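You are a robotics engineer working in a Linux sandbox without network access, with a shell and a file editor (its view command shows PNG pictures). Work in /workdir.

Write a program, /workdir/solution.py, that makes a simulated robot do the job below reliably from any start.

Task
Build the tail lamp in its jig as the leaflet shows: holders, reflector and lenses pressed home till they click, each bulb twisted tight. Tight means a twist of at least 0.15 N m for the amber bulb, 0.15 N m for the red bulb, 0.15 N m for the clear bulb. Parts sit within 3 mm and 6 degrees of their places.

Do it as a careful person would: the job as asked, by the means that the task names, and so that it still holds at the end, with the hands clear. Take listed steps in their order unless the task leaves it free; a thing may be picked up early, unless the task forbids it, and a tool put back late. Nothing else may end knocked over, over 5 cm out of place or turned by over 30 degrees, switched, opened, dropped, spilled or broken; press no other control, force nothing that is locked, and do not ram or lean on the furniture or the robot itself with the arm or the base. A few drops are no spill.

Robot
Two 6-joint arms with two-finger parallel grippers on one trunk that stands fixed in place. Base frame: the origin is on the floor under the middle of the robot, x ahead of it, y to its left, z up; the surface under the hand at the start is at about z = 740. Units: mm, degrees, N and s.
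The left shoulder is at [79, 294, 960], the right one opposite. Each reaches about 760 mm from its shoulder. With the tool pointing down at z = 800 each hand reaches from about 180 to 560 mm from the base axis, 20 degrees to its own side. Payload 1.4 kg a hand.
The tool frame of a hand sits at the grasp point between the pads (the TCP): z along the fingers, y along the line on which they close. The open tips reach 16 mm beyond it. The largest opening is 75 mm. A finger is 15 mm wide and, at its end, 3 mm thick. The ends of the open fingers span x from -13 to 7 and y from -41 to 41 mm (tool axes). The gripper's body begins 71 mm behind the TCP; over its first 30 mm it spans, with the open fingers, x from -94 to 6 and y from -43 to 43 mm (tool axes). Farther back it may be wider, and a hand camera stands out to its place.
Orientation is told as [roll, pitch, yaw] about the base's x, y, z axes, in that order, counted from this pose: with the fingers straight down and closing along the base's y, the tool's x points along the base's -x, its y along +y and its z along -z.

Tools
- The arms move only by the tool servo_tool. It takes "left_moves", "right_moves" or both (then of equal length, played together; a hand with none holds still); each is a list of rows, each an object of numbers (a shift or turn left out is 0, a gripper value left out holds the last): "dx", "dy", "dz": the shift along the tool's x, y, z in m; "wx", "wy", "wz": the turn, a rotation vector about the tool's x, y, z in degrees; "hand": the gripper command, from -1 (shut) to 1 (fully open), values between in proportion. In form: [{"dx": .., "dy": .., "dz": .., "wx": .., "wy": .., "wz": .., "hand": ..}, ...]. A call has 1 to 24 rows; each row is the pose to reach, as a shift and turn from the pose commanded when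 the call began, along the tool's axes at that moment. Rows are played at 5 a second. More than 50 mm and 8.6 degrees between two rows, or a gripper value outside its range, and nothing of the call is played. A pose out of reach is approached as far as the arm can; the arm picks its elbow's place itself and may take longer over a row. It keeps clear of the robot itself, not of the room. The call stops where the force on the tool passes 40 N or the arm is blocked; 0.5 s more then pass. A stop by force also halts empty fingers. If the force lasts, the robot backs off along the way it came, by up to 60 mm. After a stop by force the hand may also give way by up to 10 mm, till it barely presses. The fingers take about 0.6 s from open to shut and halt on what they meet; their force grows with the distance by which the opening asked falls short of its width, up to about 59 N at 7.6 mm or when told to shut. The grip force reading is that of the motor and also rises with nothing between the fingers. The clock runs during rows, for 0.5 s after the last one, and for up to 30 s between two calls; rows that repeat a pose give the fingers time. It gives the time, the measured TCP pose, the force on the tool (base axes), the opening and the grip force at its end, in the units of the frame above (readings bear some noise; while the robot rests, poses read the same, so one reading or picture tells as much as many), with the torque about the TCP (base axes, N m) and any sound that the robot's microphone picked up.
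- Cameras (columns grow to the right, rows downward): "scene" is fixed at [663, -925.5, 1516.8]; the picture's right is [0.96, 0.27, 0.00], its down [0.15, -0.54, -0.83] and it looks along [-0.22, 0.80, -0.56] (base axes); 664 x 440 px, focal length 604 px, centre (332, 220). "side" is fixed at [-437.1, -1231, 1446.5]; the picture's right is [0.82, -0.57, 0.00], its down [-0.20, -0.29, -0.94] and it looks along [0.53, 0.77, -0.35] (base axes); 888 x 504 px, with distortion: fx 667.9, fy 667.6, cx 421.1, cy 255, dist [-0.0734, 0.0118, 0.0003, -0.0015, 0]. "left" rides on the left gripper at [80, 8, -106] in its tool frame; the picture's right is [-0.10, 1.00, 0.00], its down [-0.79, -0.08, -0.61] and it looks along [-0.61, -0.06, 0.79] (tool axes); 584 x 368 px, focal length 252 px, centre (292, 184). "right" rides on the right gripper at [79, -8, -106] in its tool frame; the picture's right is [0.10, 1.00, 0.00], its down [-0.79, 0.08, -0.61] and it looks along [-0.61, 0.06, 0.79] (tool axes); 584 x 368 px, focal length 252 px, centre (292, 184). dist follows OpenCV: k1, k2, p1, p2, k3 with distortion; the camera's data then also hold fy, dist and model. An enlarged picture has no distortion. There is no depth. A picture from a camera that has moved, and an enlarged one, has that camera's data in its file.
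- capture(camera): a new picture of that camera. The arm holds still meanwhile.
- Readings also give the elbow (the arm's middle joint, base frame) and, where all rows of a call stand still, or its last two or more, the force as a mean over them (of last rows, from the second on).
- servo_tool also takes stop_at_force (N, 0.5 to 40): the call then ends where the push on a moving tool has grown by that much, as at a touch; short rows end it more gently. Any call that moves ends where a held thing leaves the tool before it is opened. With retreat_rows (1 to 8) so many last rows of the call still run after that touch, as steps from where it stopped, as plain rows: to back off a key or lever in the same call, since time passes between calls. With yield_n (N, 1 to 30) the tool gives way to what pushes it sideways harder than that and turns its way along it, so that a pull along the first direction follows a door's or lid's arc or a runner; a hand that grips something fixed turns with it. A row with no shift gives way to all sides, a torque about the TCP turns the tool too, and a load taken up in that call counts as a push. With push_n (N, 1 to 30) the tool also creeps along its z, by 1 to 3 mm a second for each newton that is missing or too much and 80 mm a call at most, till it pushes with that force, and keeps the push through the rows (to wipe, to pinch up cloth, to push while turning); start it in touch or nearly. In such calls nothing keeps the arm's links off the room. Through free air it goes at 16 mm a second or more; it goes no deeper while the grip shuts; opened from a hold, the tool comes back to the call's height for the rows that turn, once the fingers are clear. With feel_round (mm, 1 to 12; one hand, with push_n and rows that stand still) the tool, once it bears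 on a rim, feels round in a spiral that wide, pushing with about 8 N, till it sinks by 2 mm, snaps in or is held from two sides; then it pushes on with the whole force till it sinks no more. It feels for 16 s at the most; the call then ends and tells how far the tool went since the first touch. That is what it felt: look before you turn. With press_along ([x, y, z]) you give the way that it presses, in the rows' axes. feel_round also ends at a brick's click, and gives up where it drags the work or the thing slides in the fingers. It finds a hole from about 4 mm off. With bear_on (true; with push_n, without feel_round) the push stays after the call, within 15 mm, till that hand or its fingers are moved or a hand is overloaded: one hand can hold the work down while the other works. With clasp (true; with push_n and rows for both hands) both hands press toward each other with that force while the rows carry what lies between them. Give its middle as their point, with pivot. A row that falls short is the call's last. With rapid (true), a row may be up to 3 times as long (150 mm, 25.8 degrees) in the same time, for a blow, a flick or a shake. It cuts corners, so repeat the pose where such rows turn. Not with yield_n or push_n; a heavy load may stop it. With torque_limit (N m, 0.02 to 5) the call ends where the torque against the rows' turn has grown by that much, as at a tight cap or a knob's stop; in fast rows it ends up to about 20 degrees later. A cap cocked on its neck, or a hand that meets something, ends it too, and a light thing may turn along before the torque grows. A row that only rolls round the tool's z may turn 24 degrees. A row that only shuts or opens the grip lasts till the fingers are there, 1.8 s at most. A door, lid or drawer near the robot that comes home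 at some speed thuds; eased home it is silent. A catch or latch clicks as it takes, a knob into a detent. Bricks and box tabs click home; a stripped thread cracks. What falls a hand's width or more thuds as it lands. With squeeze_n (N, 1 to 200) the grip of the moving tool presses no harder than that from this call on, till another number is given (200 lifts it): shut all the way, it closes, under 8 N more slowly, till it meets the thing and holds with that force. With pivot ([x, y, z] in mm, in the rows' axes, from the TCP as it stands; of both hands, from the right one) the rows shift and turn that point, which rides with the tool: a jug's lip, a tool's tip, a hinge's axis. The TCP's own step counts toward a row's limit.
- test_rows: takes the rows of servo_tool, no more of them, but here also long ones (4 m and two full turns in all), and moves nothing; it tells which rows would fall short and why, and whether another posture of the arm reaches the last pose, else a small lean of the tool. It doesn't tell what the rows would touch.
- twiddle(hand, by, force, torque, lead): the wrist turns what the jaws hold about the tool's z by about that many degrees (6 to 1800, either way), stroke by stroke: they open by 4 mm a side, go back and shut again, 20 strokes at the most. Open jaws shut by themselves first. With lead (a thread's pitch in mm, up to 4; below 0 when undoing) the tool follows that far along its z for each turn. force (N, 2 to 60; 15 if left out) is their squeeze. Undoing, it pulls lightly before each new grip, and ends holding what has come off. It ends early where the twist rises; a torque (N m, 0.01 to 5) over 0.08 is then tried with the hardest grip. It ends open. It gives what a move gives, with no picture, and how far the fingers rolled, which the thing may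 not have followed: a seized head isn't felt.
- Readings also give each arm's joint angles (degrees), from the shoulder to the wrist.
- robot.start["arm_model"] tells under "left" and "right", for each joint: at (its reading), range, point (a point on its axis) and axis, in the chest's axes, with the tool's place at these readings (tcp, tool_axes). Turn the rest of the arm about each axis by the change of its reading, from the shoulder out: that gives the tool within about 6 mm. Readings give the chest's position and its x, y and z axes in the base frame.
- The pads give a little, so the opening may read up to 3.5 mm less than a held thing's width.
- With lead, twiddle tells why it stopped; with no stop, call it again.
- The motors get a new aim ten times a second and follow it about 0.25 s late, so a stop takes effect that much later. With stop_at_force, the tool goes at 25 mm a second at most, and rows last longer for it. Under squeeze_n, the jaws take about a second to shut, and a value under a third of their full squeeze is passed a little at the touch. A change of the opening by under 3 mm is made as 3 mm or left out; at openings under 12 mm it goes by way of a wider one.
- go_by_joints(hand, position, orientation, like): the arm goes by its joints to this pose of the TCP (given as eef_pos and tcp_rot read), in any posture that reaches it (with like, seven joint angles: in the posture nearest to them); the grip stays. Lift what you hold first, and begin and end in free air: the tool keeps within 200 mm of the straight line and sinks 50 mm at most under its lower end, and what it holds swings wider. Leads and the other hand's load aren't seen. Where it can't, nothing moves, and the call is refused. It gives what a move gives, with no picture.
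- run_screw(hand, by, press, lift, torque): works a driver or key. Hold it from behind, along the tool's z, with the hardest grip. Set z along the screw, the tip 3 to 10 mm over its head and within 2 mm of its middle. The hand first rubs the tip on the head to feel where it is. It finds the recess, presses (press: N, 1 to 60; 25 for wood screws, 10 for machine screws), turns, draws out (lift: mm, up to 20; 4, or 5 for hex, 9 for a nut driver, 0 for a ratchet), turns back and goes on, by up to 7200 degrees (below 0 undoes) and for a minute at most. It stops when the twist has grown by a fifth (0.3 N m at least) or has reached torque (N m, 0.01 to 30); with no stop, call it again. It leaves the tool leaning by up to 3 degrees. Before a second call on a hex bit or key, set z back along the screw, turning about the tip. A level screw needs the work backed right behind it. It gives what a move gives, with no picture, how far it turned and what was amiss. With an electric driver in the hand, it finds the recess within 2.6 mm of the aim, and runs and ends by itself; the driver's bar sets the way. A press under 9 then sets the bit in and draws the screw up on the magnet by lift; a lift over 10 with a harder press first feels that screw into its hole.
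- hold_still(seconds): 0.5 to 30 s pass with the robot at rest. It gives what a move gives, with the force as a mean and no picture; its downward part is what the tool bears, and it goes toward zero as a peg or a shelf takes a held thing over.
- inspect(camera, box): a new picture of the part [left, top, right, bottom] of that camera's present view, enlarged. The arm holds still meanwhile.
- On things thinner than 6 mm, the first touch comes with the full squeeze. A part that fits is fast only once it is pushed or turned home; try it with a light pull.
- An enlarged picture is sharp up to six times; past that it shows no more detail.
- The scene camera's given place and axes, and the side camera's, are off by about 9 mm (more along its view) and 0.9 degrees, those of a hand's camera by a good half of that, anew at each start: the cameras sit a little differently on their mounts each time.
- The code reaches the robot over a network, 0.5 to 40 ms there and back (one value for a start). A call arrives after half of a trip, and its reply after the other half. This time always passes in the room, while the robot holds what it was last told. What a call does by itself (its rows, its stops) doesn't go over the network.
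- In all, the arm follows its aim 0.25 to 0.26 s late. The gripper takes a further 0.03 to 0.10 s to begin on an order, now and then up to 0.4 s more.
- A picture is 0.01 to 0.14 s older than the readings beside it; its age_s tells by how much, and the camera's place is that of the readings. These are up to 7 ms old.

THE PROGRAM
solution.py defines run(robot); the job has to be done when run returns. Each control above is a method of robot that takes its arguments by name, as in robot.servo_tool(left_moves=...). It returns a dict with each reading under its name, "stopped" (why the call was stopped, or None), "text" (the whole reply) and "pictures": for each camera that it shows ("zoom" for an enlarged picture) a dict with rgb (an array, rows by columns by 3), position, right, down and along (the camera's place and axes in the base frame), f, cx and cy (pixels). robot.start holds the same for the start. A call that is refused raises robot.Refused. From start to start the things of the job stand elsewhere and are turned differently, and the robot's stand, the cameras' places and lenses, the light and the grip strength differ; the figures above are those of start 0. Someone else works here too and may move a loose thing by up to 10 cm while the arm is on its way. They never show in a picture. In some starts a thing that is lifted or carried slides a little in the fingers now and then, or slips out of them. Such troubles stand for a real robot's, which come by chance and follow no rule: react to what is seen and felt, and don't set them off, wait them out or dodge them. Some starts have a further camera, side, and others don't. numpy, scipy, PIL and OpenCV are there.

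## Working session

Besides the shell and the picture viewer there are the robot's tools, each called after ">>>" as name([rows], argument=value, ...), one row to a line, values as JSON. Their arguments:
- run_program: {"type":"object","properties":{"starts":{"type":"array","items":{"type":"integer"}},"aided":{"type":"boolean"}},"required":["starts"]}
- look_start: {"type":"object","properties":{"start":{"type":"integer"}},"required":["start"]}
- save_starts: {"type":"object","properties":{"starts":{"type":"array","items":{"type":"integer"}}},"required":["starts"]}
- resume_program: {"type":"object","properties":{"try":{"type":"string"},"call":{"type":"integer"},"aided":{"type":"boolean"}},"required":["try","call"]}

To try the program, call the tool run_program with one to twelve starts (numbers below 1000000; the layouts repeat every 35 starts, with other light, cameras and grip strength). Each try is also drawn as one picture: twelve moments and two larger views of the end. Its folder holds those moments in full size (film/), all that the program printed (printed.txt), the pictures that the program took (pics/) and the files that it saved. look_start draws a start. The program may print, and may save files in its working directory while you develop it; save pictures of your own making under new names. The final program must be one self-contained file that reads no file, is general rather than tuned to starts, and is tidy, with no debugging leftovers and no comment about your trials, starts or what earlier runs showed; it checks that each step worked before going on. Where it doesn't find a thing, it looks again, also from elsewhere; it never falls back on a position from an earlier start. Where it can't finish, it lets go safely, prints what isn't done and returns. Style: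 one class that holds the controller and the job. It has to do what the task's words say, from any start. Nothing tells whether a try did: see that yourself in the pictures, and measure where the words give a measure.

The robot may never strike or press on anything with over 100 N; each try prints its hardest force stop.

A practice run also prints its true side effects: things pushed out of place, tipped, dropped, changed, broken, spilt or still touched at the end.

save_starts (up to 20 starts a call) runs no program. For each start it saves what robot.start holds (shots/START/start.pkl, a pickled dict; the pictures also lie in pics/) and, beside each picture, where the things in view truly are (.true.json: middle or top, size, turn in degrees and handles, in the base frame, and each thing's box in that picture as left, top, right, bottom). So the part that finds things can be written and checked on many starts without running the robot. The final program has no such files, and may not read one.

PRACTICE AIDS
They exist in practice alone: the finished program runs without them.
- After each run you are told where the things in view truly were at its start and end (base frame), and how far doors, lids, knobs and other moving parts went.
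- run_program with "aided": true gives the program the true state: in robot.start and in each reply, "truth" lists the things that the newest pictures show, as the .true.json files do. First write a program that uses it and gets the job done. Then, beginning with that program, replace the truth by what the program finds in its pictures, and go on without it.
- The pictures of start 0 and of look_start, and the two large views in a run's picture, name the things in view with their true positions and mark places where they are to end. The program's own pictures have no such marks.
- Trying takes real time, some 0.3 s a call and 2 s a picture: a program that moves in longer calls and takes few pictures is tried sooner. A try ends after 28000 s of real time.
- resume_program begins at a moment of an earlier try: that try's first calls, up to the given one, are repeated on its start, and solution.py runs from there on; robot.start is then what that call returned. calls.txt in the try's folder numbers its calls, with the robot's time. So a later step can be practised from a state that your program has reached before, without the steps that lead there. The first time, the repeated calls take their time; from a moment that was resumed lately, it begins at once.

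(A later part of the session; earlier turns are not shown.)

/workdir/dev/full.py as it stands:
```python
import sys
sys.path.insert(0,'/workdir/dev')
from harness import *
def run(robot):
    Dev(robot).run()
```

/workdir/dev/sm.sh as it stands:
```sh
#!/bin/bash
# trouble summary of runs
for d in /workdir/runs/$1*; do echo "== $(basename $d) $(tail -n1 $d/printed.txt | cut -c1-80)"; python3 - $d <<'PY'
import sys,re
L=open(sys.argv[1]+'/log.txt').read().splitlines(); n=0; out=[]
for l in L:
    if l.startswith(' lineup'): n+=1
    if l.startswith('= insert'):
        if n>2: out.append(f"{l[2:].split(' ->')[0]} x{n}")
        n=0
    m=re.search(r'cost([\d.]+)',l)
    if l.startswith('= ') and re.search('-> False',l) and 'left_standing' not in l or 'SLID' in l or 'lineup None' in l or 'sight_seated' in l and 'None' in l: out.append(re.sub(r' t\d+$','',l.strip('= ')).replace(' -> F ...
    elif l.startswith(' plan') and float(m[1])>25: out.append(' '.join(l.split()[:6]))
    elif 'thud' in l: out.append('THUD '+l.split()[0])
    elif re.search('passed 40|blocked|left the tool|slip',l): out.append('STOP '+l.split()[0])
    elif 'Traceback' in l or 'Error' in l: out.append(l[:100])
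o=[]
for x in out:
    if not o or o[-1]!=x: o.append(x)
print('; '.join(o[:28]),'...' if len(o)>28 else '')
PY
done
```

>>> run_program(starts=[30,33,32], aided=true)

```text
start 30: the program ran to its end; ended at 724 s after 551 calls; force stops 0; side effects: none; picture: runs/041_start30/film.png
truly, at the start (base frame, mm): tail lamp housing middle [292.0, 104.0, 752.0], turned -89.0 degrees; green bulb holder middle [389.0, -248.0, 755.0], turned -7.0 degrees; blue bulb holder middle [372.0, 54.0, 755.0], turned -44.0 degrees; yellow bulb holder middle [453.0, 76.0, 763.0], turned -85.0 degrees; amber bulb middle [439.0, 151.0, 759.0], turned 127.0 degrees; red bulb middle [549.0, -5.0, 751.0], turned -145.0 degrees; clear bulb middle [206.0, 123.0, 751.0], turned 154.0 degrees; red reflector middle [583.0, 116.0, 747.0], turned 170.0 degrees; amber lens middle [444.0, 350.0, 768.0], turned 176.0 degrees; red lens middle [623.0, 344.0, 768.0], turned -148.0 degrees; clear lens middle [278.0, 284.0, 768.0], turned 36.0 degrees; orange lead middle [277.0, -405.0, 743.0]; white lead middle [365.0, -405.0, 743.0]; orange plug middle [298.0, -503.0, 747.0], turned 180.0 degrees; white plug middle [344.0, -503.0, 747.0], turned -180.0 degrees; orange plug middle [256.0, -503.0, 747.0], turned -180.0 degrees
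truly, at the end (base frame, mm): tail lamp housing middle [449.0, 151.0, 760.0], turned -90.0 degrees; green bulb holder middle [449.0, 237.0, 769.0], turned -34.0 degrees; blue bulb holder middle [449.0, 175.0, 769.0], turned -86.0 degrees; yellow bulb holder middle [450.0, 112.0, 769.0], turned -98.0 degrees; amber bulb middle [449.0, 237.0, 792.0], turned 121.0 degrees; red bulb middle [449.0, 174.0, 792.0], turned 84.0 degrees; clear bulb middle [450.0, 112.0, 793.0], turned 97.0 degrees; red reflector middle [450.0, 57.0, 773.0], turned -90.0 degrees; amber lens middle [449.0, 237.0, 795.0], turned 90.0 degrees; red lens middle [449.0, 175.0, 795.0], turned 90.0 degrees; clear lens middle [450.0, 113.0, 795.0], turned 0.0 degrees; orange lead middle [277.0, -405.0, 743.0]; white lead middle [365.0, -405.0, 743.0]; orange plug middle [256.0, -503.0, 747.0], turned -180.0 degrees; orange plug middle [298.0, -503.0, 747.0], turned 180.0 degrees; white plug middle [344.0, -503.0, 747.0], turned -180.0 degrees
The tail lamp is built.

start 33: the program ran to its end; ended at 789 s after 617 calls; force stops 4, the hardest at 43 N; side effects: none; picture: runs/041_start33/film.png
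truly, at the start (base frame, mm): tail lamp housing middle [291.0, 170.0, 752.0], turned -95.0 degrees; green bulb holder middle [291.0, -65.0, 755.0], turned 88.0 degrees; blue bulb holder middle [519.0, -194.0, 755.0], turned -102.0 degrees; yellow bulb holder middle [244.0, -185.0, 755.0], turned -64.0 degrees; amber bulb middle [268.0, -311.0, 751.0], turned 160.0 degrees; red bulb middle [375.0, -309.0, 751.0], turned 118.0 degrees; clear bulb middle [444.0, 41.0, 759.0], turned 166.0 degrees; red reflector middle [563.0, -20.0, 747.0], turned -74.0 degrees; amber lens middle [572.0, 90.0, 768.0], turned -83.0 degrees; red lens middle [524.0, 259.0, 768.0], turned 68.0 degrees; clear lens middle [677.0, 328.0, 768.0], turned 48.0 degrees; bulb board middle [388.0, -215.0, 751.0], turned -90.0 degrees; orange lead middle [277.0, -505.0, 743.0]; white lead middle [365.0, -505.0, 743.0]
truly, at the end (base frame, mm): tail lamp housing middle [450.0, 51.0, 760.0], turned -90.0 degrees; green bulb holder middle [450.0, 136.0, 769.0], turned 87.0 degrees; blue bulb holder middle [450.0, 75.0, 769.0], turned -138.0 degrees; yellow bulb holder middle [450.0, 13.0, 769.0], turned 175.0 degrees; amber bulb middle [450.0, 136.0, 793.0], turned 172.0 degrees; red bulb middle [450.0, 75.0, 792.0], turned 85.0 degrees; clear bulb middle [450.0, 13.0, 792.0], turned 102.0 degrees; red reflector middle [450.0, -43.0, 773.0], turned -90.0 degrees; amber lens middle [450.0, 137.0, 795.0], turned -90.0 degrees; red lens middle [450.0, 75.0, 795.0], turned 0.0 degrees; clear lens middle [450.0, 13.0, 795.0], turned 0.0 degrees; bulb board middle [388.0, -215.0, 751.0], turned -90.0 degrees; orange lead middle [277.0, -505.0, 743.0]; white lead middle [365.0, -505.0, 743.0]; green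 lead middle [453.0, -505.0, 743.0]; orange plug middle [256.0, -603.0, 747.0], turned -180.0 degrees
The tail lamp is built.

start 32: the program ran to its end; ended at 862 s after 620 calls; force stops 0; side effects: none; picture: runs/041_start32/film.png
truly, at the start (base frame, mm): tail lamp housing middle [389.0, 76.0, 752.0], turned -86.0 degrees; green bulb holder middle [467.0, 94.0, 755.0], turned 15.0 degrees; blue bulb holder middle [459.0, 3.0, 755.0], turned -38.0 degrees; yellow bulb holder middle [549.0, -428.0, 755.0], turned 94.0 degrees; amber bulb middle [341.0, -196.0, 751.0], turned -96.0 degrees; red bulb middle [338.0, -48.0, 751.0], turned 67.0 degrees; clear bulb middle [379.0, -106.0, 751.0], turned 104.0 degrees; red reflector middle [658.0, -162.0, 747.0], turned 165.0 degrees; amber lens middle [640.0, 186.0, 768.0], turned -93.0 degrees; red lens middle [645.0, -31.0, 768.0], turned -158.0 degrees; clear lens middle [413.0, 335.0, 768.0], turned 130.0 degrees; orange lead middle [377.0, -555.0, 743.0]; white lead middle [466.0, -555.0, 743.0]; orange plug middle [356.0, -653.0, 747.0], turned -180.0 degrees; orange plug middle [398.0, -653.0, 747.0], turned -180.0 degrees; white plug middle [444.0, -653.0, 747.0], turned -180.0 degrees
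truly, at the end (base frame, mm): tail lamp housing middle [549.0, 1.0, 760.0], turned -90.0 degrees; green bulb holder middle [550.0, 87.0, 769.0], turned 29.0 degrees; blue bulb holder middle [550.0, 25.0, 769.0], turned -81.0 degrees; yellow bulb holder middle [549.0, -37.0, 769.0], turned 24.0 degrees; amber bulb middle [550.0, 87.0, 792.0], turned 128.0 degrees; red bulb middle [550.0, 25.0, 792.0], turned 99.0 degrees; clear bulb middle [549.0, -37.0, 792.0], turned -178.0 degrees; red reflector middle [549.0, -93.0, 773.0], turned -90.0 degrees; amber lens middle [550.0, 87.0, 795.0], turned 180.0 degrees; red lens middle [549.0, 25.0, 795.0], turned -180.0 degrees; clear lens middle [549.0, -37.0, 795.0], turned -180.0 degrees; bulb board middle [499.0, -275.0, 751.0], turned -90.0 degrees; orange lead middle [377.0, -555.0, 743.0]; white lead middle [466.0, -555.0, 743.0]; orange plug middle [356.0, -653.0, 747.0], turned -180.0 degrees; orange plug middle [398.0, -653.0, 747.0], turned -180.0 degrees
The tail lamp is built.
```

```bash
cd /workdir; cp solution.py dev/fallback_041.py; cp dev/full.py solution.py
```

```text
(no output)
```

>>> run_program(starts=[43,58,63,68,52,45,39,49], aided=true)

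```text
start 43: the program ran to its end; ended at 720 s after 525 calls; force stops 0; side effects: none; picture: runs/042_start43/film.png
truly, at the start (base frame, mm): tail lamp housing middle [308.0, -39.0, 752.0], turned -86.0 degrees; green bulb holder middle [428.0, -106.0, 755.0], turned -32.0 degrees; blue bulb holder middle [545.0, -13.0, 763.0], turned 93.0 degrees; yellow bulb holder middle [440.0, -464.0, 755.0], turned 12.0 degrees; amber bulb middle [583.0, -216.0, 751.0], turned 113.0 degrees; red bulb middle [430.0, -286.0, 761.0], turned -10.0 degrees; clear bulb middle [455.0, -234.0, 751.0], turned -81.0 degrees; red reflector middle [313.0, -244.0, 747.0], turned 22.0 degrees; amber lens middle [459.0, 342.0, 768.0], turned -79.0 degrees; red lens middle [387.0, 139.0, 768.0], turned 150.0 degrees; clear lens middle [616.0, 319.0, 768.0], turned -140.0 degrees; bulb board middle [449.0, -325.0, 751.0], turned -90.0 degrees; tail lamp leaflet middle [722.0, 40.0, 873.0], turned -82.0 degrees
truly, at the end (base frame, mm): tail lamp housing middle [499.0, -50.0, 760.0], turned -90.0 degrees; green bulb holder middle [499.0, 36.0, 769.0], turned 158.0 degrees; blue bulb holder middle [499.0, -26.0, 769.0], turned -120.0 degrees; yellow bulb holder middle [499.0, -88.0, 769.0], turned -36.0 degrees; amber bulb middle [499.0, 36.0, 792.0], turned 63.0 degrees; red bulb middle [499.0, -26.0, 792.0], turned -176.0 degrees; clear bulb middle [499.0, -88.0, 792.0], turned 63.0 degrees; red reflector middle [499.0, -144.0, 773.0], turned -90.0 degrees; amber lens middle [499.0, 36.0, 795.0], turned 90.0 degrees; red lens middle [499.0, -26.0, 795.0], turned -180.0 degrees; clear lens middle [499.0, -88.0, 795.0], turned 180.0 degrees; bulb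 board middle [449.0, -325.0, 751.0], turned -90.0 degrees; orange lead middle [327.0, -605.0, 743.0]; white lead middle [416.0, -605.0, 743.0]; green lead middle [504.0, -605.0, 743.0]
The tail lamp is built.

start 58: the program ran to its end; ended at 710 s after 535 calls; force stops 0; side effects: none; picture: runs/042_start58/film.png
truly, at the start (base frame, mm): tail lamp housing middle [385.0, -64.0, 752.0], turned -91.0 degrees; green bulb holder middle [662.0, -76.0, 755.0], turned 58.0 degrees; blue bulb holder middle [400.0, -335.0, 765.0], turned -2.0 degrees; yellow bulb holder middle [342.0, -335.0, 755.0], turned 91.0 degrees; amber bulb middle [641.0, -277.0, 751.0], turned 81.0 degrees; red bulb middle [475.0, -416.0, 751.0], turned 86.0 degrees; clear bulb middle [464.0, -52.0, 751.0], turned -148.0 degrees; red reflector middle [632.0, -204.0, 747.0], turned -117.0 degrees; amber lens middle [429.0, 330.0, 768.0], turned -104.0 degrees; red lens middle [584.0, 214.0, 768.0], turned -94.0 degrees; clear lens middle [444.0, 144.0, 768.0], turned 105.0 degrees; orange lead middle [377.0, -555.0, 743.0]; orange plug middle [356.0, -653.0, 747.0], turned -180.0 degrees; orange plug middle [398.0, -653.0, 747.0], turned -180.0 degrees; white lead middle [466.0, -555.0, 743.0]; white plug middle [444.0, -653.0, 747.0], turned -180.0 degrees
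truly, at the end (base frame, mm): tail lamp housing middle [550.0, 1.0, 760.0], turned -90.0 degrees; green bulb holder middle [550.0, 87.0, 769.0], turned 80.0 degrees; blue bulb holder middle [550.0, 25.0, 769.0], turned -17.0 degrees; yellow bulb holder middle [550.0, -37.0, 769.0], turned 57.0 degrees; amber bulb middle [550.0, 86.0, 793.0], turned 115.0 degrees; red bulb middle [550.0, 25.0, 792.0], turned 105.0 degrees; clear bulb middle [550.0, -37.0, 792.0], turned 104.0 degrees; red reflector middle [550.0, -93.0, 773.0], turned -91.0 degrees; amber lens middle [550.0, 87.0, 795.0], turned 0.0 degrees; red lens middle [550.0, 25.0, 795.0], turned 179.0 degrees; clear lens middle [550.0, -37.0, 795.0], turned -180.0 degrees; bulb board middle [484.0, -284.0, 751.0], turned -93.0 degrees; orange lead middle [377.0, -555.0, 743.0]; white lead middle [466.0, -555.0, 743.0]; orange plug middle [356.0, -653.0, 747.0], turned -180.0 degrees; orange plug middle [398.0, -653.0, 747.0], turned -180.0 degrees
The tail lamp is built.

start 63: the program ran to its end; ended at 906 s after 644 calls; force stops 0; side effects: none; picture: runs/042_start63/film.png
truly, at the start (base frame, mm): tail lamp housing middle [645.0, -29.0, 752.0], turned 94.0 degrees; green bulb holder middle [489.0, -370.0, 755.0], turned -128.0 degrees; blue bulb holder middle [539.0, 52.0, 763.0], turned 113.0 degrees; yellow bulb holder middle [355.0, -47.0, 755.0], turned 1.0 degrees; amber bulb middle [381.0, -127.0, 751.0], turned -169.0 degrees; red bulb middle [394.0, -194.0, 751.0], turned 176.0 degrees; clear bulb middle [340.0, -159.0, 751.0], turned -53.0 degrees; red reflector middle [625.0, -403.0, 747.0], turned -101.0 degrees; amber lens middle [575.0, 280.0, 768.0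], turned 140.0 degrees; red lens middle [692.0, 239.0, 768.0], turned -92.0 degrees; clear lens middle [432.0, 192.0, 768.0], turned -58.0 degrees; bulb board middle [544.0, -246.0, 751.0], turned -82.0 degrees
truly, at the end (base frame, mm): tail lamp housing middle [550.0, 1.0, 760.0], turned -90.0 degrees; green bulb holder middle [550.0, 87.0, 769.0], turned -64.0 degrees; blue bulb holder middle [550.0, 25.0, 769.0], turned 180.0 degrees; yellow bulb holder middle [550.0, -37.0, 769.0], turned -110.0 degrees; amber bulb middle [550.0, 87.0, 792.0], turned -18.0 degrees; red bulb middle [550.0, 25.0, 792.0], turned 62.0 degrees; clear bulb middle [550.0, -37.0, 792.0], turned 68.0 degrees; red reflector middle [550.0, -93.0, 773.0], turned -90.0 degrees; amber lens middle [550.0, 87.0, 794.0], turned -180.0 degrees; red lens middle [550.0, 25.0, 796.0], turned 180.0 degrees; clear lens middle [550.0, -37.0, 795.0], turned -180.0 degrees; orange lead middle [377.0, -555.0, 743.0]; bulb board middle [544.0, -246.0, 751.0], turned -82.0 degrees; white lead middle [466.0, -555.0, 743.0]; orange plug middle [356.0, -653.0, 747.0], turned -180.0 degrees; orange plug middle [398.0, -653.0, 747.0], turned -180.0 degrees
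The tail lamp is built.

start 68: the program ran to its end; ended at 718 s after 539 calls; force stops 0; side effects: none; picture: runs/042_start68/film.png
truly, at the start (base frame, mm): tail lamp housing middle [291.0, 170.0, 752.0], turned -95.0 degrees; green bulb holder middle [291.0, -65.0, 755.0], turned 88.0 degrees; blue bulb holder middle [519.0, -194.0, 755.0], turned -102.0 degrees; yellow bulb holder middle [244.0, -185.0, 755.0], turned -64.0 degrees; amber bulb middle [268.0, -311.0, 751.0], turned 160.0 degrees; red bulb middle [375.0, -309.0, 751.0], turned 118.0 degrees; clear bulb middle [444.0, 41.0, 759.0], turned 166.0 degrees; red reflector middle [563.0, -20.0, 747.0], turned -74.0 degrees; amber lens middle [572.0, 90.0, 768.0], turned -83.0 degrees; red lens middle [524.0, 259.0, 768.0], turned 68.0 degrees; clear lens middle [677.0, 328.0, 768.0], turned 48.0 degrees; bulb board middle [388.0, -215.0, 751.0], turned -90.0 degrees; orange lead middle [277.0, -505.0, 743.0]; white lead middle [365.0, -505.0, 743.0]; tail lamp leaflet middle [746.0, 24.0, 873.0], turned -85.0 degrees
truly, at the end (base frame, mm): tail lamp housing middle [449.0, 50.0, 760.0], turned -90.0 degrees; green bulb holder middle [449.0, 136.0, 769.0], turned 75.0 degrees; blue bulb holder middle [449.0, 74.0, 769.0], turned -137.0 degrees; yellow bulb holder middle [449.0, 12.0, 769.0], turned 177.0 degrees; amber bulb middle [449.0, 136.0, 792.0], turned 144.0 degrees; red bulb middle [449.0, 74.0, 792.0], turned 83.0 degrees; clear bulb middle [449.0, 12.0, 792.0], turned 86.0 degrees; red reflector middle [449.0, -44.0, 773.0], turned -90.0 degrees; amber lens middle [449.0, 136.0, 795.0], turned -180.0 degrees; red lens middle [449.0, 74.0, 795.0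], turned 0.0 degrees; clear lens middle [449.0, 12.0, 795.0], turned 0.0 degrees; bulb board middle [388.0, -215.0, 751.0], turned -90.0 degrees; orange lead middle [277.0, -505.0, 743.0]; white lead middle [365.0, -505.0, 743.0]; green lead middle [453.0, -505.0, 743.0]; orange plug middle [256.0, -603.0, 747.0], turned -180.0 degrees
The tail lamp is built.

start 52: the program ran to its end; ended at 718 s after 543 calls; force stops 0; side effects: none; picture: runs/042_start52/film.png
truly, at the start (base frame, mm): tail lamp housing middle [354.0, 39.0, 752.0], turned -86.0 degrees; green bulb holder middle [400.0, -170.0, 755.0], turned 169.0 degrees; blue bulb holder middle [306.0, -379.0, 755.0], turned -123.0 degrees; yellow bulb holder middle [516.0, -68.0, 763.0], turned -42.0 degrees; amber bulb middle [561.0, -181.0, 754.0], turned 58.0 degrees; red bulb middle [311.0, -227.0, 751.0], turned 121.0 degrees; clear bulb middle [459.0, -253.0, 755.0], turned 120.0 degrees; red reflector middle [484.0, -447.0, 747.0], turned 151.0 degrees; amber lens middle [547.0, 308.0, 768.0], turned -54.0 degrees; red lens middle [529.0, 208.0, 768.0], turned -29.0 degrees; clear lens middle [445.0, 287.0, 768.0], turned -2.0 degrees; bulb board middle [443.0, -327.0, 751.0], turned -91.0 degrees
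truly, at the end (base frame, mm): tail lamp housing middle [499.0, -49.0, 760.0], turned -90.0 degrees; green bulb holder middle [499.0, 37.0, 769.0], turned -105.0 degrees; blue bulb holder middle [499.0, -25.0, 769.0], turned 166.0 degrees; yellow bulb holder middle [499.0, -87.0, 769.0], turned 30.0 degrees; amber bulb middle [499.0, 37.0, 792.0], turned -30.0 degrees; red bulb middle [499.0, -25.0, 792.0], turned 68.0 degrees; clear bulb middle [499.0, -87.0, 792.0], turned 57.0 degrees; red reflector middle [499.0, -143.0, 773.0], turned -90.0 degrees; amber lens middle [499.0, 37.0, 795.0], turned -180.0 degrees; red lens middle [499.0, -25.0, 795.0], turned -90.0 degrees; clear lens middle [499.0, -87.0, 795.0], turned -90.0 degrees; bulb board middle [443.0, -327.0, 751.0], turned -91.0 degrees; orange lead middle [327.0, -605.0, 743.0]; white lead middle [416.0, -605.0, 743.0]; green lead middle [504.0, -605.0, 743.0]
The tail lamp is built.

start 45: the program ran to its end; ended at 782 s after 573 calls; force stops 0; side effects: none; picture: runs/042_start45/film.png
truly, at the start (base frame, mm): tail lamp housing middle [251.0, 72.0, 752.0], turned -75.0 degrees; green bulb holder middle [511.0, -115.0, 755.0], turned 170.0 degrees; blue bulb holder middle [405.0, -35.0, 763.0], turned 148.0 degrees; yellow bulb holder middle [244.0, -153.0, 755.0], turned 36.0 degrees; amber bulb middle [470.0, -195.0, 751.0], turned 25.0 degrees; red bulb middle [415.0, -128.0, 759.0], turned 23.0 degrees; clear bulb middle [224.0, -356.0, 751.0], turned 56.0 degrees; red reflector middle [502.0, -51.0, 747.0], turned 118.0 degrees; amber lens middle [312.0, 286.0, 768.0], turned 112.0 degrees; red lens middle [567.0, 133.0, 768.0], turned 26.0 degrees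; clear lens middle [470.0, 315.0, 768.0], turned -16.0 degrees; bulb board middle [349.0, -325.0, 751.0], turned -90.0 degrees; tail lamp leaflet middle [689.0, -140.0, 873.0], turned -97.0 degrees
truly, at the end (base frame, mm): tail lamp housing middle [399.0, -51.0, 760.0], turned -90.0 degrees; green bulb holder middle [399.0, 35.0, 770.0], turned -175.0 degrees; blue bulb holder middle [399.0, -27.0, 769.0], turned -9.0 degrees; yellow bulb holder middle [399.0, -89.0, 769.0], turned -109.0 degrees; amber bulb middle [399.0, 34.0, 793.0], turned -29.0 degrees; red bulb middle [399.0, -27.0, 793.0], turned 84.0 degrees; clear bulb middle [399.0, -89.0, 792.0], turned 97.0 degrees; red reflector middle [399.0, -145.0, 773.0], turned -90.0 degrees; amber lens middle [399.0, 35.0, 795.0], turned 0.0 degrees; red lens middle [399.0, -27.0, 795.0], turned 0.0 degrees; clear lens middle [399.0, -89.0, 795.0], turned -180.0 degrees; bulb board middle [349.0, -325.0, 751.0], turned -90.0 degrees; orange lead middle [227.0, -605.0, 743.0]; white lead middle [315.0, -605.0, 743.0]; green lead middle [403.0, -605.0, 743.0]; purple lead middle [491.0, -605.0, 743.0]
The tail lamp is built.

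start 39: the program ran to its end; ended at 857 s after 656 calls; force stops 2, the hardest at 42 N; side effects: none; picture: runs/042_start39/film.png
truly, at the start (base frame, mm): tail lamp housing middle [365.0, 0.0, 752.0], turned -96.0 degrees; green bulb holder middle [611.0, -220.0, 755.0], turned -156.0 degrees; blue bulb holder middle [383.0, -366.0, 765.0], turned -93.0 degrees; yellow bulb holder middle [590.0, -350.0, 756.0], turned 171.0 degrees; amber bulb middle [501.0, -24.0, 759.0], turned -162.0 degrees; red bulb middle [447.0, -248.0, 751.0], turned -161.0 degrees; clear bulb middle [379.0, -461.0, 751.0], turned -66.0 degrees; red reflector middle [385.0, -220.0, 747.0], turned -135.0 degrees; amber lens middle [617.0, -87.0, 768.0], turned -34.0 degrees; red lens middle [605.0, 171.0, 768.0], turned 108.0 degrees; clear lens middle [615.0, 78.0, 768.0], turned -88.0 degrees; bulb board middle [465.0, -341.0, 751.0], turned -84.0 degrees; orange lead middle [327.0, -605.0, 743.0]; white lead middle [415.0, -605.0, 743.0]; green lead middle [503.0, -605.0, 743.0]
truly, at the end (base frame, mm): tail lamp housing middle [500.0, -49.0, 760.0], turned -90.0 degrees; green bulb holder middle [500.0, 37.0, 769.0], turned -140.0 degrees; blue bulb holder middle [500.0, -25.0, 769.0], turned -96.0 degrees; yellow bulb holder middle [500.0, -87.0, 769.0], turned -81.0 degrees; amber bulb middle [499.0, 36.0, 793.0], turned 3.0 degrees; red bulb middle [500.0, -25.0, 792.0], turned 83.0 degrees; clear bulb middle [500.0, -87.0, 792.0], turned 172.0 degrees; red reflector middle [500.0, -143.0, 773.0], turned 90.0 degrees; amber lens middle [500.0, 37.0, 795.0], turned 0.0 degrees; red lens middle [500.0, -25.0, 795.0], turned 1.0 degrees; clear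 lens middle [500.0, -87.0, 795.0], turned 0.0 degrees; bulb board middle [465.0, -341.0, 751.0], turned -84.0 degrees; orange lead middle [327.0, -605.0, 743.0]; white lead middle [415.0, -605.0, 743.0]; green lead middle [503.0, -605.0, 743.0]
The tail lamp is built.

start 49: the program ran to its end; ended at 698 s after 524 calls; force stops 0; side effects: none; picture: runs/042_start49/film.png
truly, at the start (base frame, mm): tail lamp housing middle [350.0, 50.0, 752.0], turned 114.0 degrees; green bulb holder middle [646.0, -118.0, 755.0], turned 17.0 degrees; blue bulb holder middle [414.0, -124.0, 755.0], turned 98.0 degrees; yellow bulb holder middle [448.0, -250.0, 765.0], turned -45.0 degrees; amber bulb middle [311.0, -136.0, 751.0], turned 141.0 degrees; red bulb middle [333.0, -332.0, 751.0], turned 152.0 degrees; clear bulb middle [587.0, 62.0, 751.0], turned 126.0 degrees; red reflector middle [302.0, -189.0, 747.0], turned -81.0 degrees; amber lens middle [440.0, 309.0, 768.0], turned 96.0 degrees; red lens middle [564.0, 257.0, 768.0], turned -94.0 degrees; clear lens middle [321.0, 281.0, 768.0], turned -8.0 degrees; bulb board middle [444.0, -246.0, 751.0], turned -90.0 degrees; tail lamp leaflet middle [767.0, 176.0, 873.0], turned -93.0 degrees
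truly, at the end (base frame, mm): tail lamp housing middle [500.0, 49.0, 760.0], turned -90.0 degrees; green bulb holder middle [500.0, 135.0, 769.0], turned 28.0 degrees; blue bulb holder middle [500.0, 73.0, 769.0], turned 105.0 degrees; yellow bulb holder middle [499.0, 11.0, 769.0], turned -7.0 degrees; amber bulb middle [500.0, 135.0, 792.0], turned 83.0 degrees; red bulb middle [500.0, 73.0, 792.0], turned 78.0 degrees; clear bulb middle [500.0, 11.0, 792.0], turned 80.0 degrees; red reflector middle [499.0, -45.0, 773.0], turned 90.0 degrees; amber lens middle [500.0, 135.0, 795.0], turned 90.0 degrees; red lens middle [500.0, 73.0, 795.0], turned 180.0 degrees; clear lens middle [499.0, 11.0, 795.0], turned -180.0 degrees; orange lead middle [327.0, -505.0, 743.0]; bulb board middle [444.0, -246.0, 751.0], turned -90.0 degrees; white lead middle [415.0, -505.0, 743.0]; orange plug middle [306.0, -603.0, 747.0], turned -180.0 degrees; orange plug middle [348.0, -603.0, 747.0], turned 180.0 degrees
The tail lamp is built.
```

```bash
cd /workdir; dev/sm.sh 042
```

```text
== 042_start39 The tail lamp is built.
insert yellow holder x4; insert reflector x12 
== 042_start43 The tail lamp is built.
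 
== 042_start45 The tail lamp is built.
plan red bulb right lean0 cost25.6; SLID amber bulb [ -0.3  -0.8   2.5  -3.   -2.9 -14.4] #242; insert amber bulb! #271; install amber bulb! #271; STOP #535; insert clear lens! #535; install clear lens! #535 
== 042_start49 The tail lamp is built.
plan clear bulb right lean42 cost26.2; SLID clear bulb [-2.9 -0.9  2.2 -1.   6.5 -0.9] #329; insert reflector x3 
== 042_start52 The tail lamp is built.
SLID amber bulb [-2.1  0.   1.6  1.  -6.3  3.2] #104; STOP #120; pick housing! #120; insert housing x3; SLID clear bulb [ -3.1   0.2   2.8  -0.1 -20.7  -0.5] #344 
== 042_start58 The tail lamp is built.
pick green holder! #106; plan amber bulb right lean54 cost25.8 
== 042_start63 The tail lamp is built.
plan housing right lean-48 cost26.6 final=False; insert blue holder x3; insert red lens x4; insert clear lens x3 
== 042_start68 The tail lamp is built.
insert blue holder x3; insert clear bulb! #339; install clear bulb! #339; SLID clear bulb [  0.5  -1.8   0.5 -10.2  -6.9  -6. ] #344 
```

```bash
cd /workdir/runs/042_start63; grep -n "install red lens\|install amber lens\|install clear lens\|install reflector" log.txt; awk '/= install reflector/{f=1} f' log.txt | grep -v "refit\|accept\|wayup" | grep -A28 "lineup red lens" | cut -c1-190 | tail -n 42
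```

```text
630:= install reflector -> True #486 t670
673:= install amber lens -> True #517 t710
754:= install red lens -> True #577 t785
836:= install clear lens -> True #640 t901
 lower left9.8 red lens
  #556 t760 l2  at[549.4  33.8 813.2] F[-1.  -2.7  4. ] M0.06 w55.2 g46 
  #557 t761 l2  at[548.6  34.3 811.5] F[-0.7 -0.3 12.7] M-0.06 w55.2 g45 
  #558 t762 l2  at[547.4  33.  809.8] F[ 0.2  0.4 16.6] M-0.17 w55.2 g45 
  #559 t763 l2  at[545.1  33.2 807.1] F[ 1.2  0.7 22. ] M-0.18 w55.2 g45 
  #560 t764 l2  at[544.4  33.9 805.6] F[ 0.2  2.5 26.7] M-0.14 w55.2 g46 
  #561 t765 l2  at[543.7  34.2 801.7] F[-2.6  2.8 25.5] M-0.13 w55.2 g45 heard: pop
  #562 t766 l2  at[542.4  34.9 798.2] F[ 1.3  2.8 30.8] M-0.1 w55.2 g46 
  #563 t767 l2  at[542.2  35.7 795.9] F[-1.   6.2 38.7] M-0.01 w55.2 g46 
  #564 t771 l4 stop12 at[549.7  33.7 819.6] F[ 1.9 -3.  -3.6] M0.05 w55.2 g46 heard: snap
  #566 t773 l3  at[550.2  33.7 849.2] F[ 1.4 -1.7 -2.7] M0.04 w55.2 g46 
  #568 t775 l4 stop12 at[549.1  33.9 823.9] F[-0.1 -0.9  1.1] M0.04 w55.2 g45 
  #569 t776 l2 stop12 at[549.6  34.1 818.1] F[-3.  -1.2  0.7] M0.09 w55.2 g46 
 lineup red lens est[1.3 2.6 9.6] tilt1 err[ 0.3  1.6 -5.6] ttilt11 #569
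  #570 t777 l2 stop12 at[548.6  33.2 816.4] F[-0.6 -1.6  1.5] M0.07 w55.2 g46 
  #571 t779 l4 stop10 at[546.8  31.9 811.6] F[-2.   1.6  9.4] M0.02 w55.2 g45 
 lower left8.4 red lens
  #572 t780 l2  at[547.9  32.1 814. ] F[ 1.9 -1.5  2.4] M0.04 w55.2 g46 
  #573 t780 l1 sque200 at[545.9  38.  809.8] F[-0.1  1.4 -0.1] M0.01 w62.2 g0 
  #574 t781 l2  at[546.4  36.4 853.4] F[ 0.   0.5 -0.9] M0.01 w62.2 g0 
= insert red lens -> True #574 t781
  #576 t785 l15  at[495.7  41.  876.8] F[ 2.  -0.6  0. ] M-0.04 w75.0 g0 
= sight_seated housing -> [-0.1  0.   0.7  0.8 -0.6 -0.2] #577 t785
= check_housing  -> True #577 t785
= install red lens -> True #577 t785
= left_standing clear lens -> False #577 t785
 plan clear lens left lean0 cost7.1 final=False skew0 to[396.1  -1.3 786. ]
  #579 t789 l13  at[440.3 185.1 868.7] F[ 3.1 -0.4 -0.2] M0.01 w75.0 g0 
= locate clear lens -> True #580 t789
 plan clear lens left lean0 cost7.1 final=False skew0 to[396.1  -1.3 786. ]
  #582 t791 l6  at[427.  195.4 842.5] F[ 1.4 -0.1 -1. ] M0.0 w75.0 g0 
  #584 t793 l4 stop12 at[430.1 194.9 815.3] F[-0.2  0.2  0.4] M0.02 w67.0 g0 
  #585 t795 l7 stop10 at[430.8 196.2 785.4] F[-0.1 -0.4  0.6] M0.02 w67.0 g0 
 lower left0.9 None
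  #586 t797 l1 sque50.0 at[431.3 195.6 784.8] F[-2.6  1.1  2. ] M0.01 w55.0 g45 
  #587 t798 l3  at[433.7 196.5 843.6] F[-0.7  0.4 -1. ] M0.06 w55.0 g45 
= pick clear lens -> True #587 t798
  #589 t802 l19  at[395.9  -0.8 847.5] F[-2.7  1.5 -0.8] M0.0 w55.0 g46 
  #591 t805 l5 stop12 at[397.3   1.5 800.4] F[-1.2  0.6  0.5] M0.05 w55.0 g45 
  #592 t806 l5 stop7 at[396.8   2.  786.3] F[-2.   1.9  6.5] M0.0 w55.0 g45 
 lower left3.9 clear lens
  #593 t807 l2  at[396.9   1.8 787.8] F[-0.3 -0.7  0.7] M0.02 w55.0 g45 
```

```bash
cd /workdir/runs/042_start39; grep -n "lineup reflector\|SLID\|lower left.*reflector\|snap\|passed 40" log.txt | cut -c1-200 | tail -n 34
```

```text
166:  #132 t173 r2  at[493.7  30.2 782.3] F[-1.6 -0.4 20.5] M-0.06 w24.1 g46 heard: snap
207:  #161 t206 r2  at[494.3 -27.2 786.2] F[-0.4  1.1 18.4] M0.01 w24.1 g46 heard: snap
286:  #219 t283 l2  at[497.7 -78.8 783. ] F[-0.8  1.8 20.1] M0.01 w24.1 g46 heard: snap
534: lineup reflector est[-1.3  3.4 35.4] tilt1 err[0.7 0.4 0.6] ttilt1 #403
539: lineup reflector est[ 0.   0.5 10.8] tilt1 err[0.1 0.5 1. ] ttilt2 #406
543: lower left11.1 reflector
553: lineup reflector est[-1.5  0.7  6.2] tilt3 err[-0.4  4.7  1.4] ttilt1 #417
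557: lower left9.9 reflector
567: lineup reflector est[-1.1 -3.8  8.3] tilt3 err[0.9 1.2 0.5] ttilt3 #428
571: lower left9.1 reflector
584: lineup reflector est[-1.2 -1.1  9.6] tilt3 err[-0.1 -0.1  0.8] ttilt4 #442
588: lower left9.5 reflector
598: lineup reflector est[-0.9 -0.3  8.3] tilt2 err[0.2 1.7 1.5] ttilt1 #453
602: lower left10.2 reflector
612: lineup reflector est[-0.6 -0.7  8.6] tilt1 err[0.5 1.3 1.8] ttilt0 #464
616: lower left9.8 reflector
628: lineup reflector est[ 0.6 -0.1  9.9] tilt3 err[0.6 0.9 1.1] ttilt2 #477
632: lower left10.5 reflector
643: lineup reflector est[-1.3 -2.   6.9] tilt3 err[0.7 0.  1.1] ttilt3 #489
647: lower left9.8 reflector
657: lineup reflector est[-0.6 -1.4  8.4] tilt2 err[0.5 1.6 0.6] ttilt2 #500
661: lower left9.2 reflector
672: lineup reflector est[-1.  -2.   7.8] tilt2 err[1. 1. 1.] ttilt1 #512
676: lower left8.6 reflector
686: lineup reflector est[ 0.2 -0.4  7.8] tilt2 err[1.3 0.6 0. ] ttilt2 #523
690: lower left9.4 reflector
695:  #531 t674 r2  at[ 495.5 -147.6  778.8] F[-1.5 -3.1 26.4] M0.06 w45.4 g49 heard: snap | stops so far: 2, the hardest at 42 N
739:  #562 t713 r2  at[498.5  29.  805.7] F[-3.  -3.4 22.1] M-0.21 w55.2 g45 heard: snap | stops so far: 2, the hardest at 42 N
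784:  #595 t765 l2  at[496.7 -21.1 805.4] F[-1.8  1.8 17.2] M-0.1 w55.2 g46 heard: snap | stops so far: 2, the hardest at 42 N
852:  #646 t845 r2  at[498.3 -89.1 807.7] F[-0.5 -0.7 21. ] M0.03 w55.2 g46 heard: snap | stops so far: 2, the hardest at 42 N
```

```bash
cd /workdir/runs/042_start63; sed -n 690,735p log.txt | cut -c1-200; sed -n 795,836p log.txt | grep -v refit | cut -c1-170; ls . film | head -40; grep -l "heard: pop" ../*/log.txt
```

```text
  #530 t729 l7  at[548.7  30.  883. ] F[ 0.7  0.3 -0.5] M-0.01 w55.0 g45 
 refit red lens q0.54 found0.91 col0.60 n111 d[-0.9  2.2  1.2] rot[-0.1  1.7 -0.1] #531 true[549.0, 24.0, 871.0] tilt2 mine[548.1  24.5 870.3]
 refit jig q0.49 found0.83 col0.59 n317 d[-1.3 -2.4  0.2] rot[-0.5 -1.5 -0.3] #531 
 lineup red lens est[-0.3  2.3 76.7] tilt2 err[-0.2  3.3 -0.5] ttilt2 #531
  #532 t730 l2 stop12 at[548.7  29.8 876.3] F[ 2.6 -0.7 -0.1] M-0.03 w55.0 g45 
  #533 t734 l6 stop12 at[548.   29.7 815.3] F[-1.2  0.2 -0.2] M-0.01 w55.0 g45 
  #534 t735 l2 stop12 at[548.6  28.4 817.3] F[-2.5  0.5 -1. ] M0.02 w55.0 g45 
 refit red lens q0.13 found1.00 col0.13 n27 d[-0.   0.4  1.3] rot[-0.2  1.5 -0. ] #535 true[549.0, 20.0, 805.0] tilt1 mine[548.8  19.7 805.2]
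 refit jig q0.00 found0.96 col0.00 n105 d[-2.  -0.7  3. ] rot[-0.5 -2.6 -0.7] #535 
 lineup red lens est[ 0.7 -4.4  9.4] tilt2 err[ 0.8  0.6 -1.8] ttilt1 #535
  #536 t736 l2 stop12 at[548.1  33.2 815.1] F[ 3.3 -1.9 -0.8] M0.01 w55.0 g45 
  #537 t738 l4 stop10 at[549.1  30.1 811.5] F[-1.3  1.8  7.9] M0.09 w55.0 g46 
 lower left8.8 red lens
  #538 t738 l2  at[548.7  31.3 811.6] F[ 3.2 -2.   7.3] M-0.02 w55.0 g45 
  #539 t739 l2  at[548.8  32.6 809.7] F[ 1.2  0.2 13.9] M-0.03 w55.0 g45 
  #540 t740 l2  at[548.   32.1 808.1] F[-0.9  0.7 18.1] M-0.03 w55.0 g45 
  #541 t741 l2  at[546.3  31.8 805.2] F[ 0.4  1.2 22.8] M-0.02 w55.2 g45 
  #542 t742 l2  at[546.4  29.9 801.1] F[-2.1  0.9 22.5] M0.14 w55.5 g46 
  #543 t743 l2  at[545.1  28.6 796.4] F[ 1.1 -0.6 26.1] M-0.14 w55.2 g46 
  #544 t744 l2  at[544.   29.4 791.2] F[-2.6  1.6 30.8] M0.0 w55.2 g46 
  #545 t745 l2  at[542.9  27.7 789.3] F[-7.3  4.3 36.8] M0.35 w55.2 g46 
  #546 t750 l5 stop12 at[547.8  29.2 819.4] F[ 1.9 -0.5 -1.3] M-0.01 w55.2 g46 
 refit red lens q0.01 found0.11 col0.11 n27 d[0. 0. 0.] rot[0. 0. 0.] #547 true[547.0, 23.0, 809.0] tilt10 mine[547.8  19.6 806.7]
  #548 t752 l3  at[546.9  29.9 847.8] F[-0.3 -0.7 -1.8] M0.01 w55.2 g45 
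 refit red lens q0.11 found0.23 col0.47 n53 d[-0.1  0.2 -0. ] rot[0.1 0.6 0. ] #549 true[546.0, 24.0, 836.0] tilt10 mine[546.6  20.6 834.7]
 refit red lens q0.33 found0.57 col0.59 n115 d[ 0.2 -2.9 -0.4] rot[ 0.  -2.8  0. ] #549 true[546.0, 24.0, 836.0] tilt10 mine[547.5  17.6 837.8]
  #550 t754 l4 stop12 at[548.6  28.3 822.9] F[-2.4  0.2  0.3] M0.01 w55.2 g45 
  #551 t755 l2 stop12 at[548.1  30.2 817. ] F[ 3.  -0.7 -0.5] M0.01 w55.2 g46 
 refit jig q0.00 found0.80 col0.00 n74 d[-0.5  1.2  0.9] rot[-0.3 -1.1 -0. ] #551 
 lineup red lens est[-0.9 -4.2  9.5] tilt5 err[ 1.1 -3.2 -2.7] ttilt10 #551
  #552 t756 l2 stop12 at[549.   30.5 816. ] F[ 2.3 -0.7  1.2] M0.01 w55.2 g46 
  #553 t757 l2 stop12 at[551.6  31.8 819.4] F[-3.5 -2.6 -1.7] M0.1 w55.2 g46 
  #554 t758 l2 stop12 at[550.5  32.3 817.7] F[ 4.4 -4.2  1. ] M0.04 w55.2 g46 
  #555 t760 l4 stop10 at[549.1  31.4 812.8] F[-2.1  1.   8.1] M-0.08 w55.2 g45 
 lower left9.8 red lens
  #556 t760 l2  at[549.4  33.8 813.2] F[-1.  -2.7  4. ] M0.06 w55.2 g46 
  #557 t761 l2  at[548.6  34.3 811.5] F[-0.7 -0.3 12.7] M-0.06 w55.2 g45 
  #558 t762 l2  at[547.4  33.  809.8] F[ 0.2  0.4 16.6] M-0.17 w55.2 g45 
  #559 t763 l2  at[545.1  33.2 807.1] F[ 1.2  0.7 22. ] M-0.18 w55.2 g45 
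  #560 t764 l2  at[544.4  33.9 805.6] F[ 0.2  2.5 26.7] M-0.14 w55.2 g46 
  #561 t765 l2  at[543.7  34.2 801.7] F[-2.6  2.8 25.5] M-0.13 w55.2 g45 heard: pop
  #562 t766 l2  at[542.4  34.9 798.2] F[ 1.3  2.8 30.8] M-0.1 w55.2 g46 
  #563 t767 l2  at[542.2  35.7 795.9] F[-1.   6.2 38.7] M-0.01 w55.2 g46 
  #564 t771 l4 stop12 at[549.7  33.7 819.6] F[ 1.9 -3.  -3.6] M0.05 w55.2 g46 heard: snap
 refit red lens q0.03 found0.22 col0.14 n27 d[-0.   0.1  0.2] rot[-0.   0.3 -0. ] #565 true[549.0, 26.0, 808.0] tilt11 mine[549.9  25.4 806.1]
  #566 t773 l3  at[550.2  33.7 849.2] F[ 1.4 -1.7 -2.7] M0.04 w55.2 g46 
  #610 t833 r24  at[363.6 -59.2 866.8] F[-0.6 -0.9  0.3] M-0.01 w55.0 g45 
  #611 t838 r24  at[460.4 -53.  892. ] F[-1.6 -0.7 -1.2] M-0.03 w55.0 g45 
  #612 t844 r24  at[549.1 -40.5 881.6] F[-2.5 -0.8 -0.4] M0.0 w55.0 g45 
  #613 t845 r6  at[548.9 -40.5 881.5] F[-2.4 -0.4  0.1] M0.0 w55.0 g45 
 lineup clear lens est[ 1.9 -2.9 71.7] tilt1 err[ 1.9 -0.9 -2.5] ttilt1 #614
  #615 t851 r23 stop12 at[547.  -35.8 881.5] F[-1.8 -0.4 -0.1] M0.0 w55.0 g46 
  #616 t856 r24 stop12 at[544.1 -36.7 858.7] F[-0.8  0.3 -0.8] M-0.02 w55.0 g46 
  #617 t860 r12 stop12 at[546.7 -35.9 823.9] F[-0.9  0.8  0.5] M0.03 w55.0 g45 
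 lineup clear lens est[-0.6  3.6 16.2] tilt2 err[ 0.3 -0.4 -1. ] ttilt2 #618
  #619 t866 r24  at[547.  -35.4 866. ] F[-2.1 -1.2 -0.4] M-0.02 w55.0 g44 
  #620 t868 r10  at[550.  -34.7 879.1] F[-1.6 -0.4  0.4] M0.02 w55.0 g45 
  #621 t872 r14 stop12 at[550.3 -38.  882. ] F[0.3 0.5 0.3] M-0.03 w55.0 g45 
  #622 t874 r9 stop12 at[544.5 -41.9 879.8] F[-2.9 -1.4 -0.8] M0.0 w55.0 g45 
  #623 t875 r2 stop12 at[549.1 -38.6 880.2] F[-1.8 -1.5  0.3] M0.04 w55.0 g45 
  #624 t881 r24 stop12 at[544.7 -41.6 814.3] F[1.2 1.3 5. ] M-0.07 w55.0 g45 
  #625 t882 r2 stop12 at[544.8 -41.5 814.3] F[1.2 0.5 4.6] M-0.05 w55.0 g45 
  #626 t883 r2 stop12 at[549.1 -39.6 819.1] F[ 0.7 -0.4 -1.6] M0.04 w55.0 g45 
 lineup clear lens est[0.6 0.6 9.4] tilt1 err[ 0.6 -0.4 -0.8] ttilt0 #627
  #628 t884 r2 stop12 at[550.4 -39.6 820.5] F[2.3 1.3 0.1] M0.01 w55.0 g45 
  #629 t885 r2 stop12 at[548.3 -40.4 817.9] F[ 2.1  0.5 -0.7] M-0.04 w55.0 g45 
  #630 t887 r4 stop10 at[546.8 -39.  808.3] F[ 1.6 -0.6  4.9] M-0.04 w55.0 g45 
 lower left3.2 clear lens
  #631 t888 r2  at[545.5 -39.5 807. ] F[1.2 0.1 8.9] M-0.05 w55.0 g46 
  #632 t889 r2  at[545.4 -40.1 804.9] F[-0.4 -1.6 14.6] M0.01 w55.0 g45 
  #633 t890 r2  at[544.5 -40.6 802.3] F[ 0.8 -0.5 21.5] M0.04 w55.2 g46 heard: snap
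  #634 t890 r2  at[546.4 -38.6 808.3] F[ 0.7 -1.   0.8] M-0.03 w55.0 g45 
  #635 t891 r1 sque200 at[544.5 -39.  807.6] F[-2.4 -0.6  0.2] M-0.02 w62.0 g0 
  #636 t893 r7  at[548.8 -38.4 857.3] F[-3.9 -0.4 -0.5] M-0.04 w62.0 g0 
= insert clear lens -> True #636 t893
  #638 t899 r24  at[493.7 -31.8 875.5] F[ 1.2 -0.6 -0.6] M-0.01 w75.0 g0 
  #639 t901 r6  at[494.8 -32.4 876.2] F[ 0.5 -0.4 -1.6] M-0.03 w75.0 g0 
= sight_seated housing -> [-0.5  1.1  0.7  1.   0.3  0.2] #640 t901
= check_housing  -> True #640 t901
= install clear lens -> True #640 t901
.:
calls.txt
cases
film
film.png
log.txt
ov
pics
printed.txt
solution.py
st

film:
00_0s.png
01_39s.png
02_66s.png
03_112s.png
04_160s.png
05_230s.png
06_286s.png
07_400s.png
08_551s.png
09_719s.png
10_798s.png
11_906s.png
../029_start2/log.txt
../039_start23/log.txt
../039_start25/log.txt
../042_start63/log.txt
```

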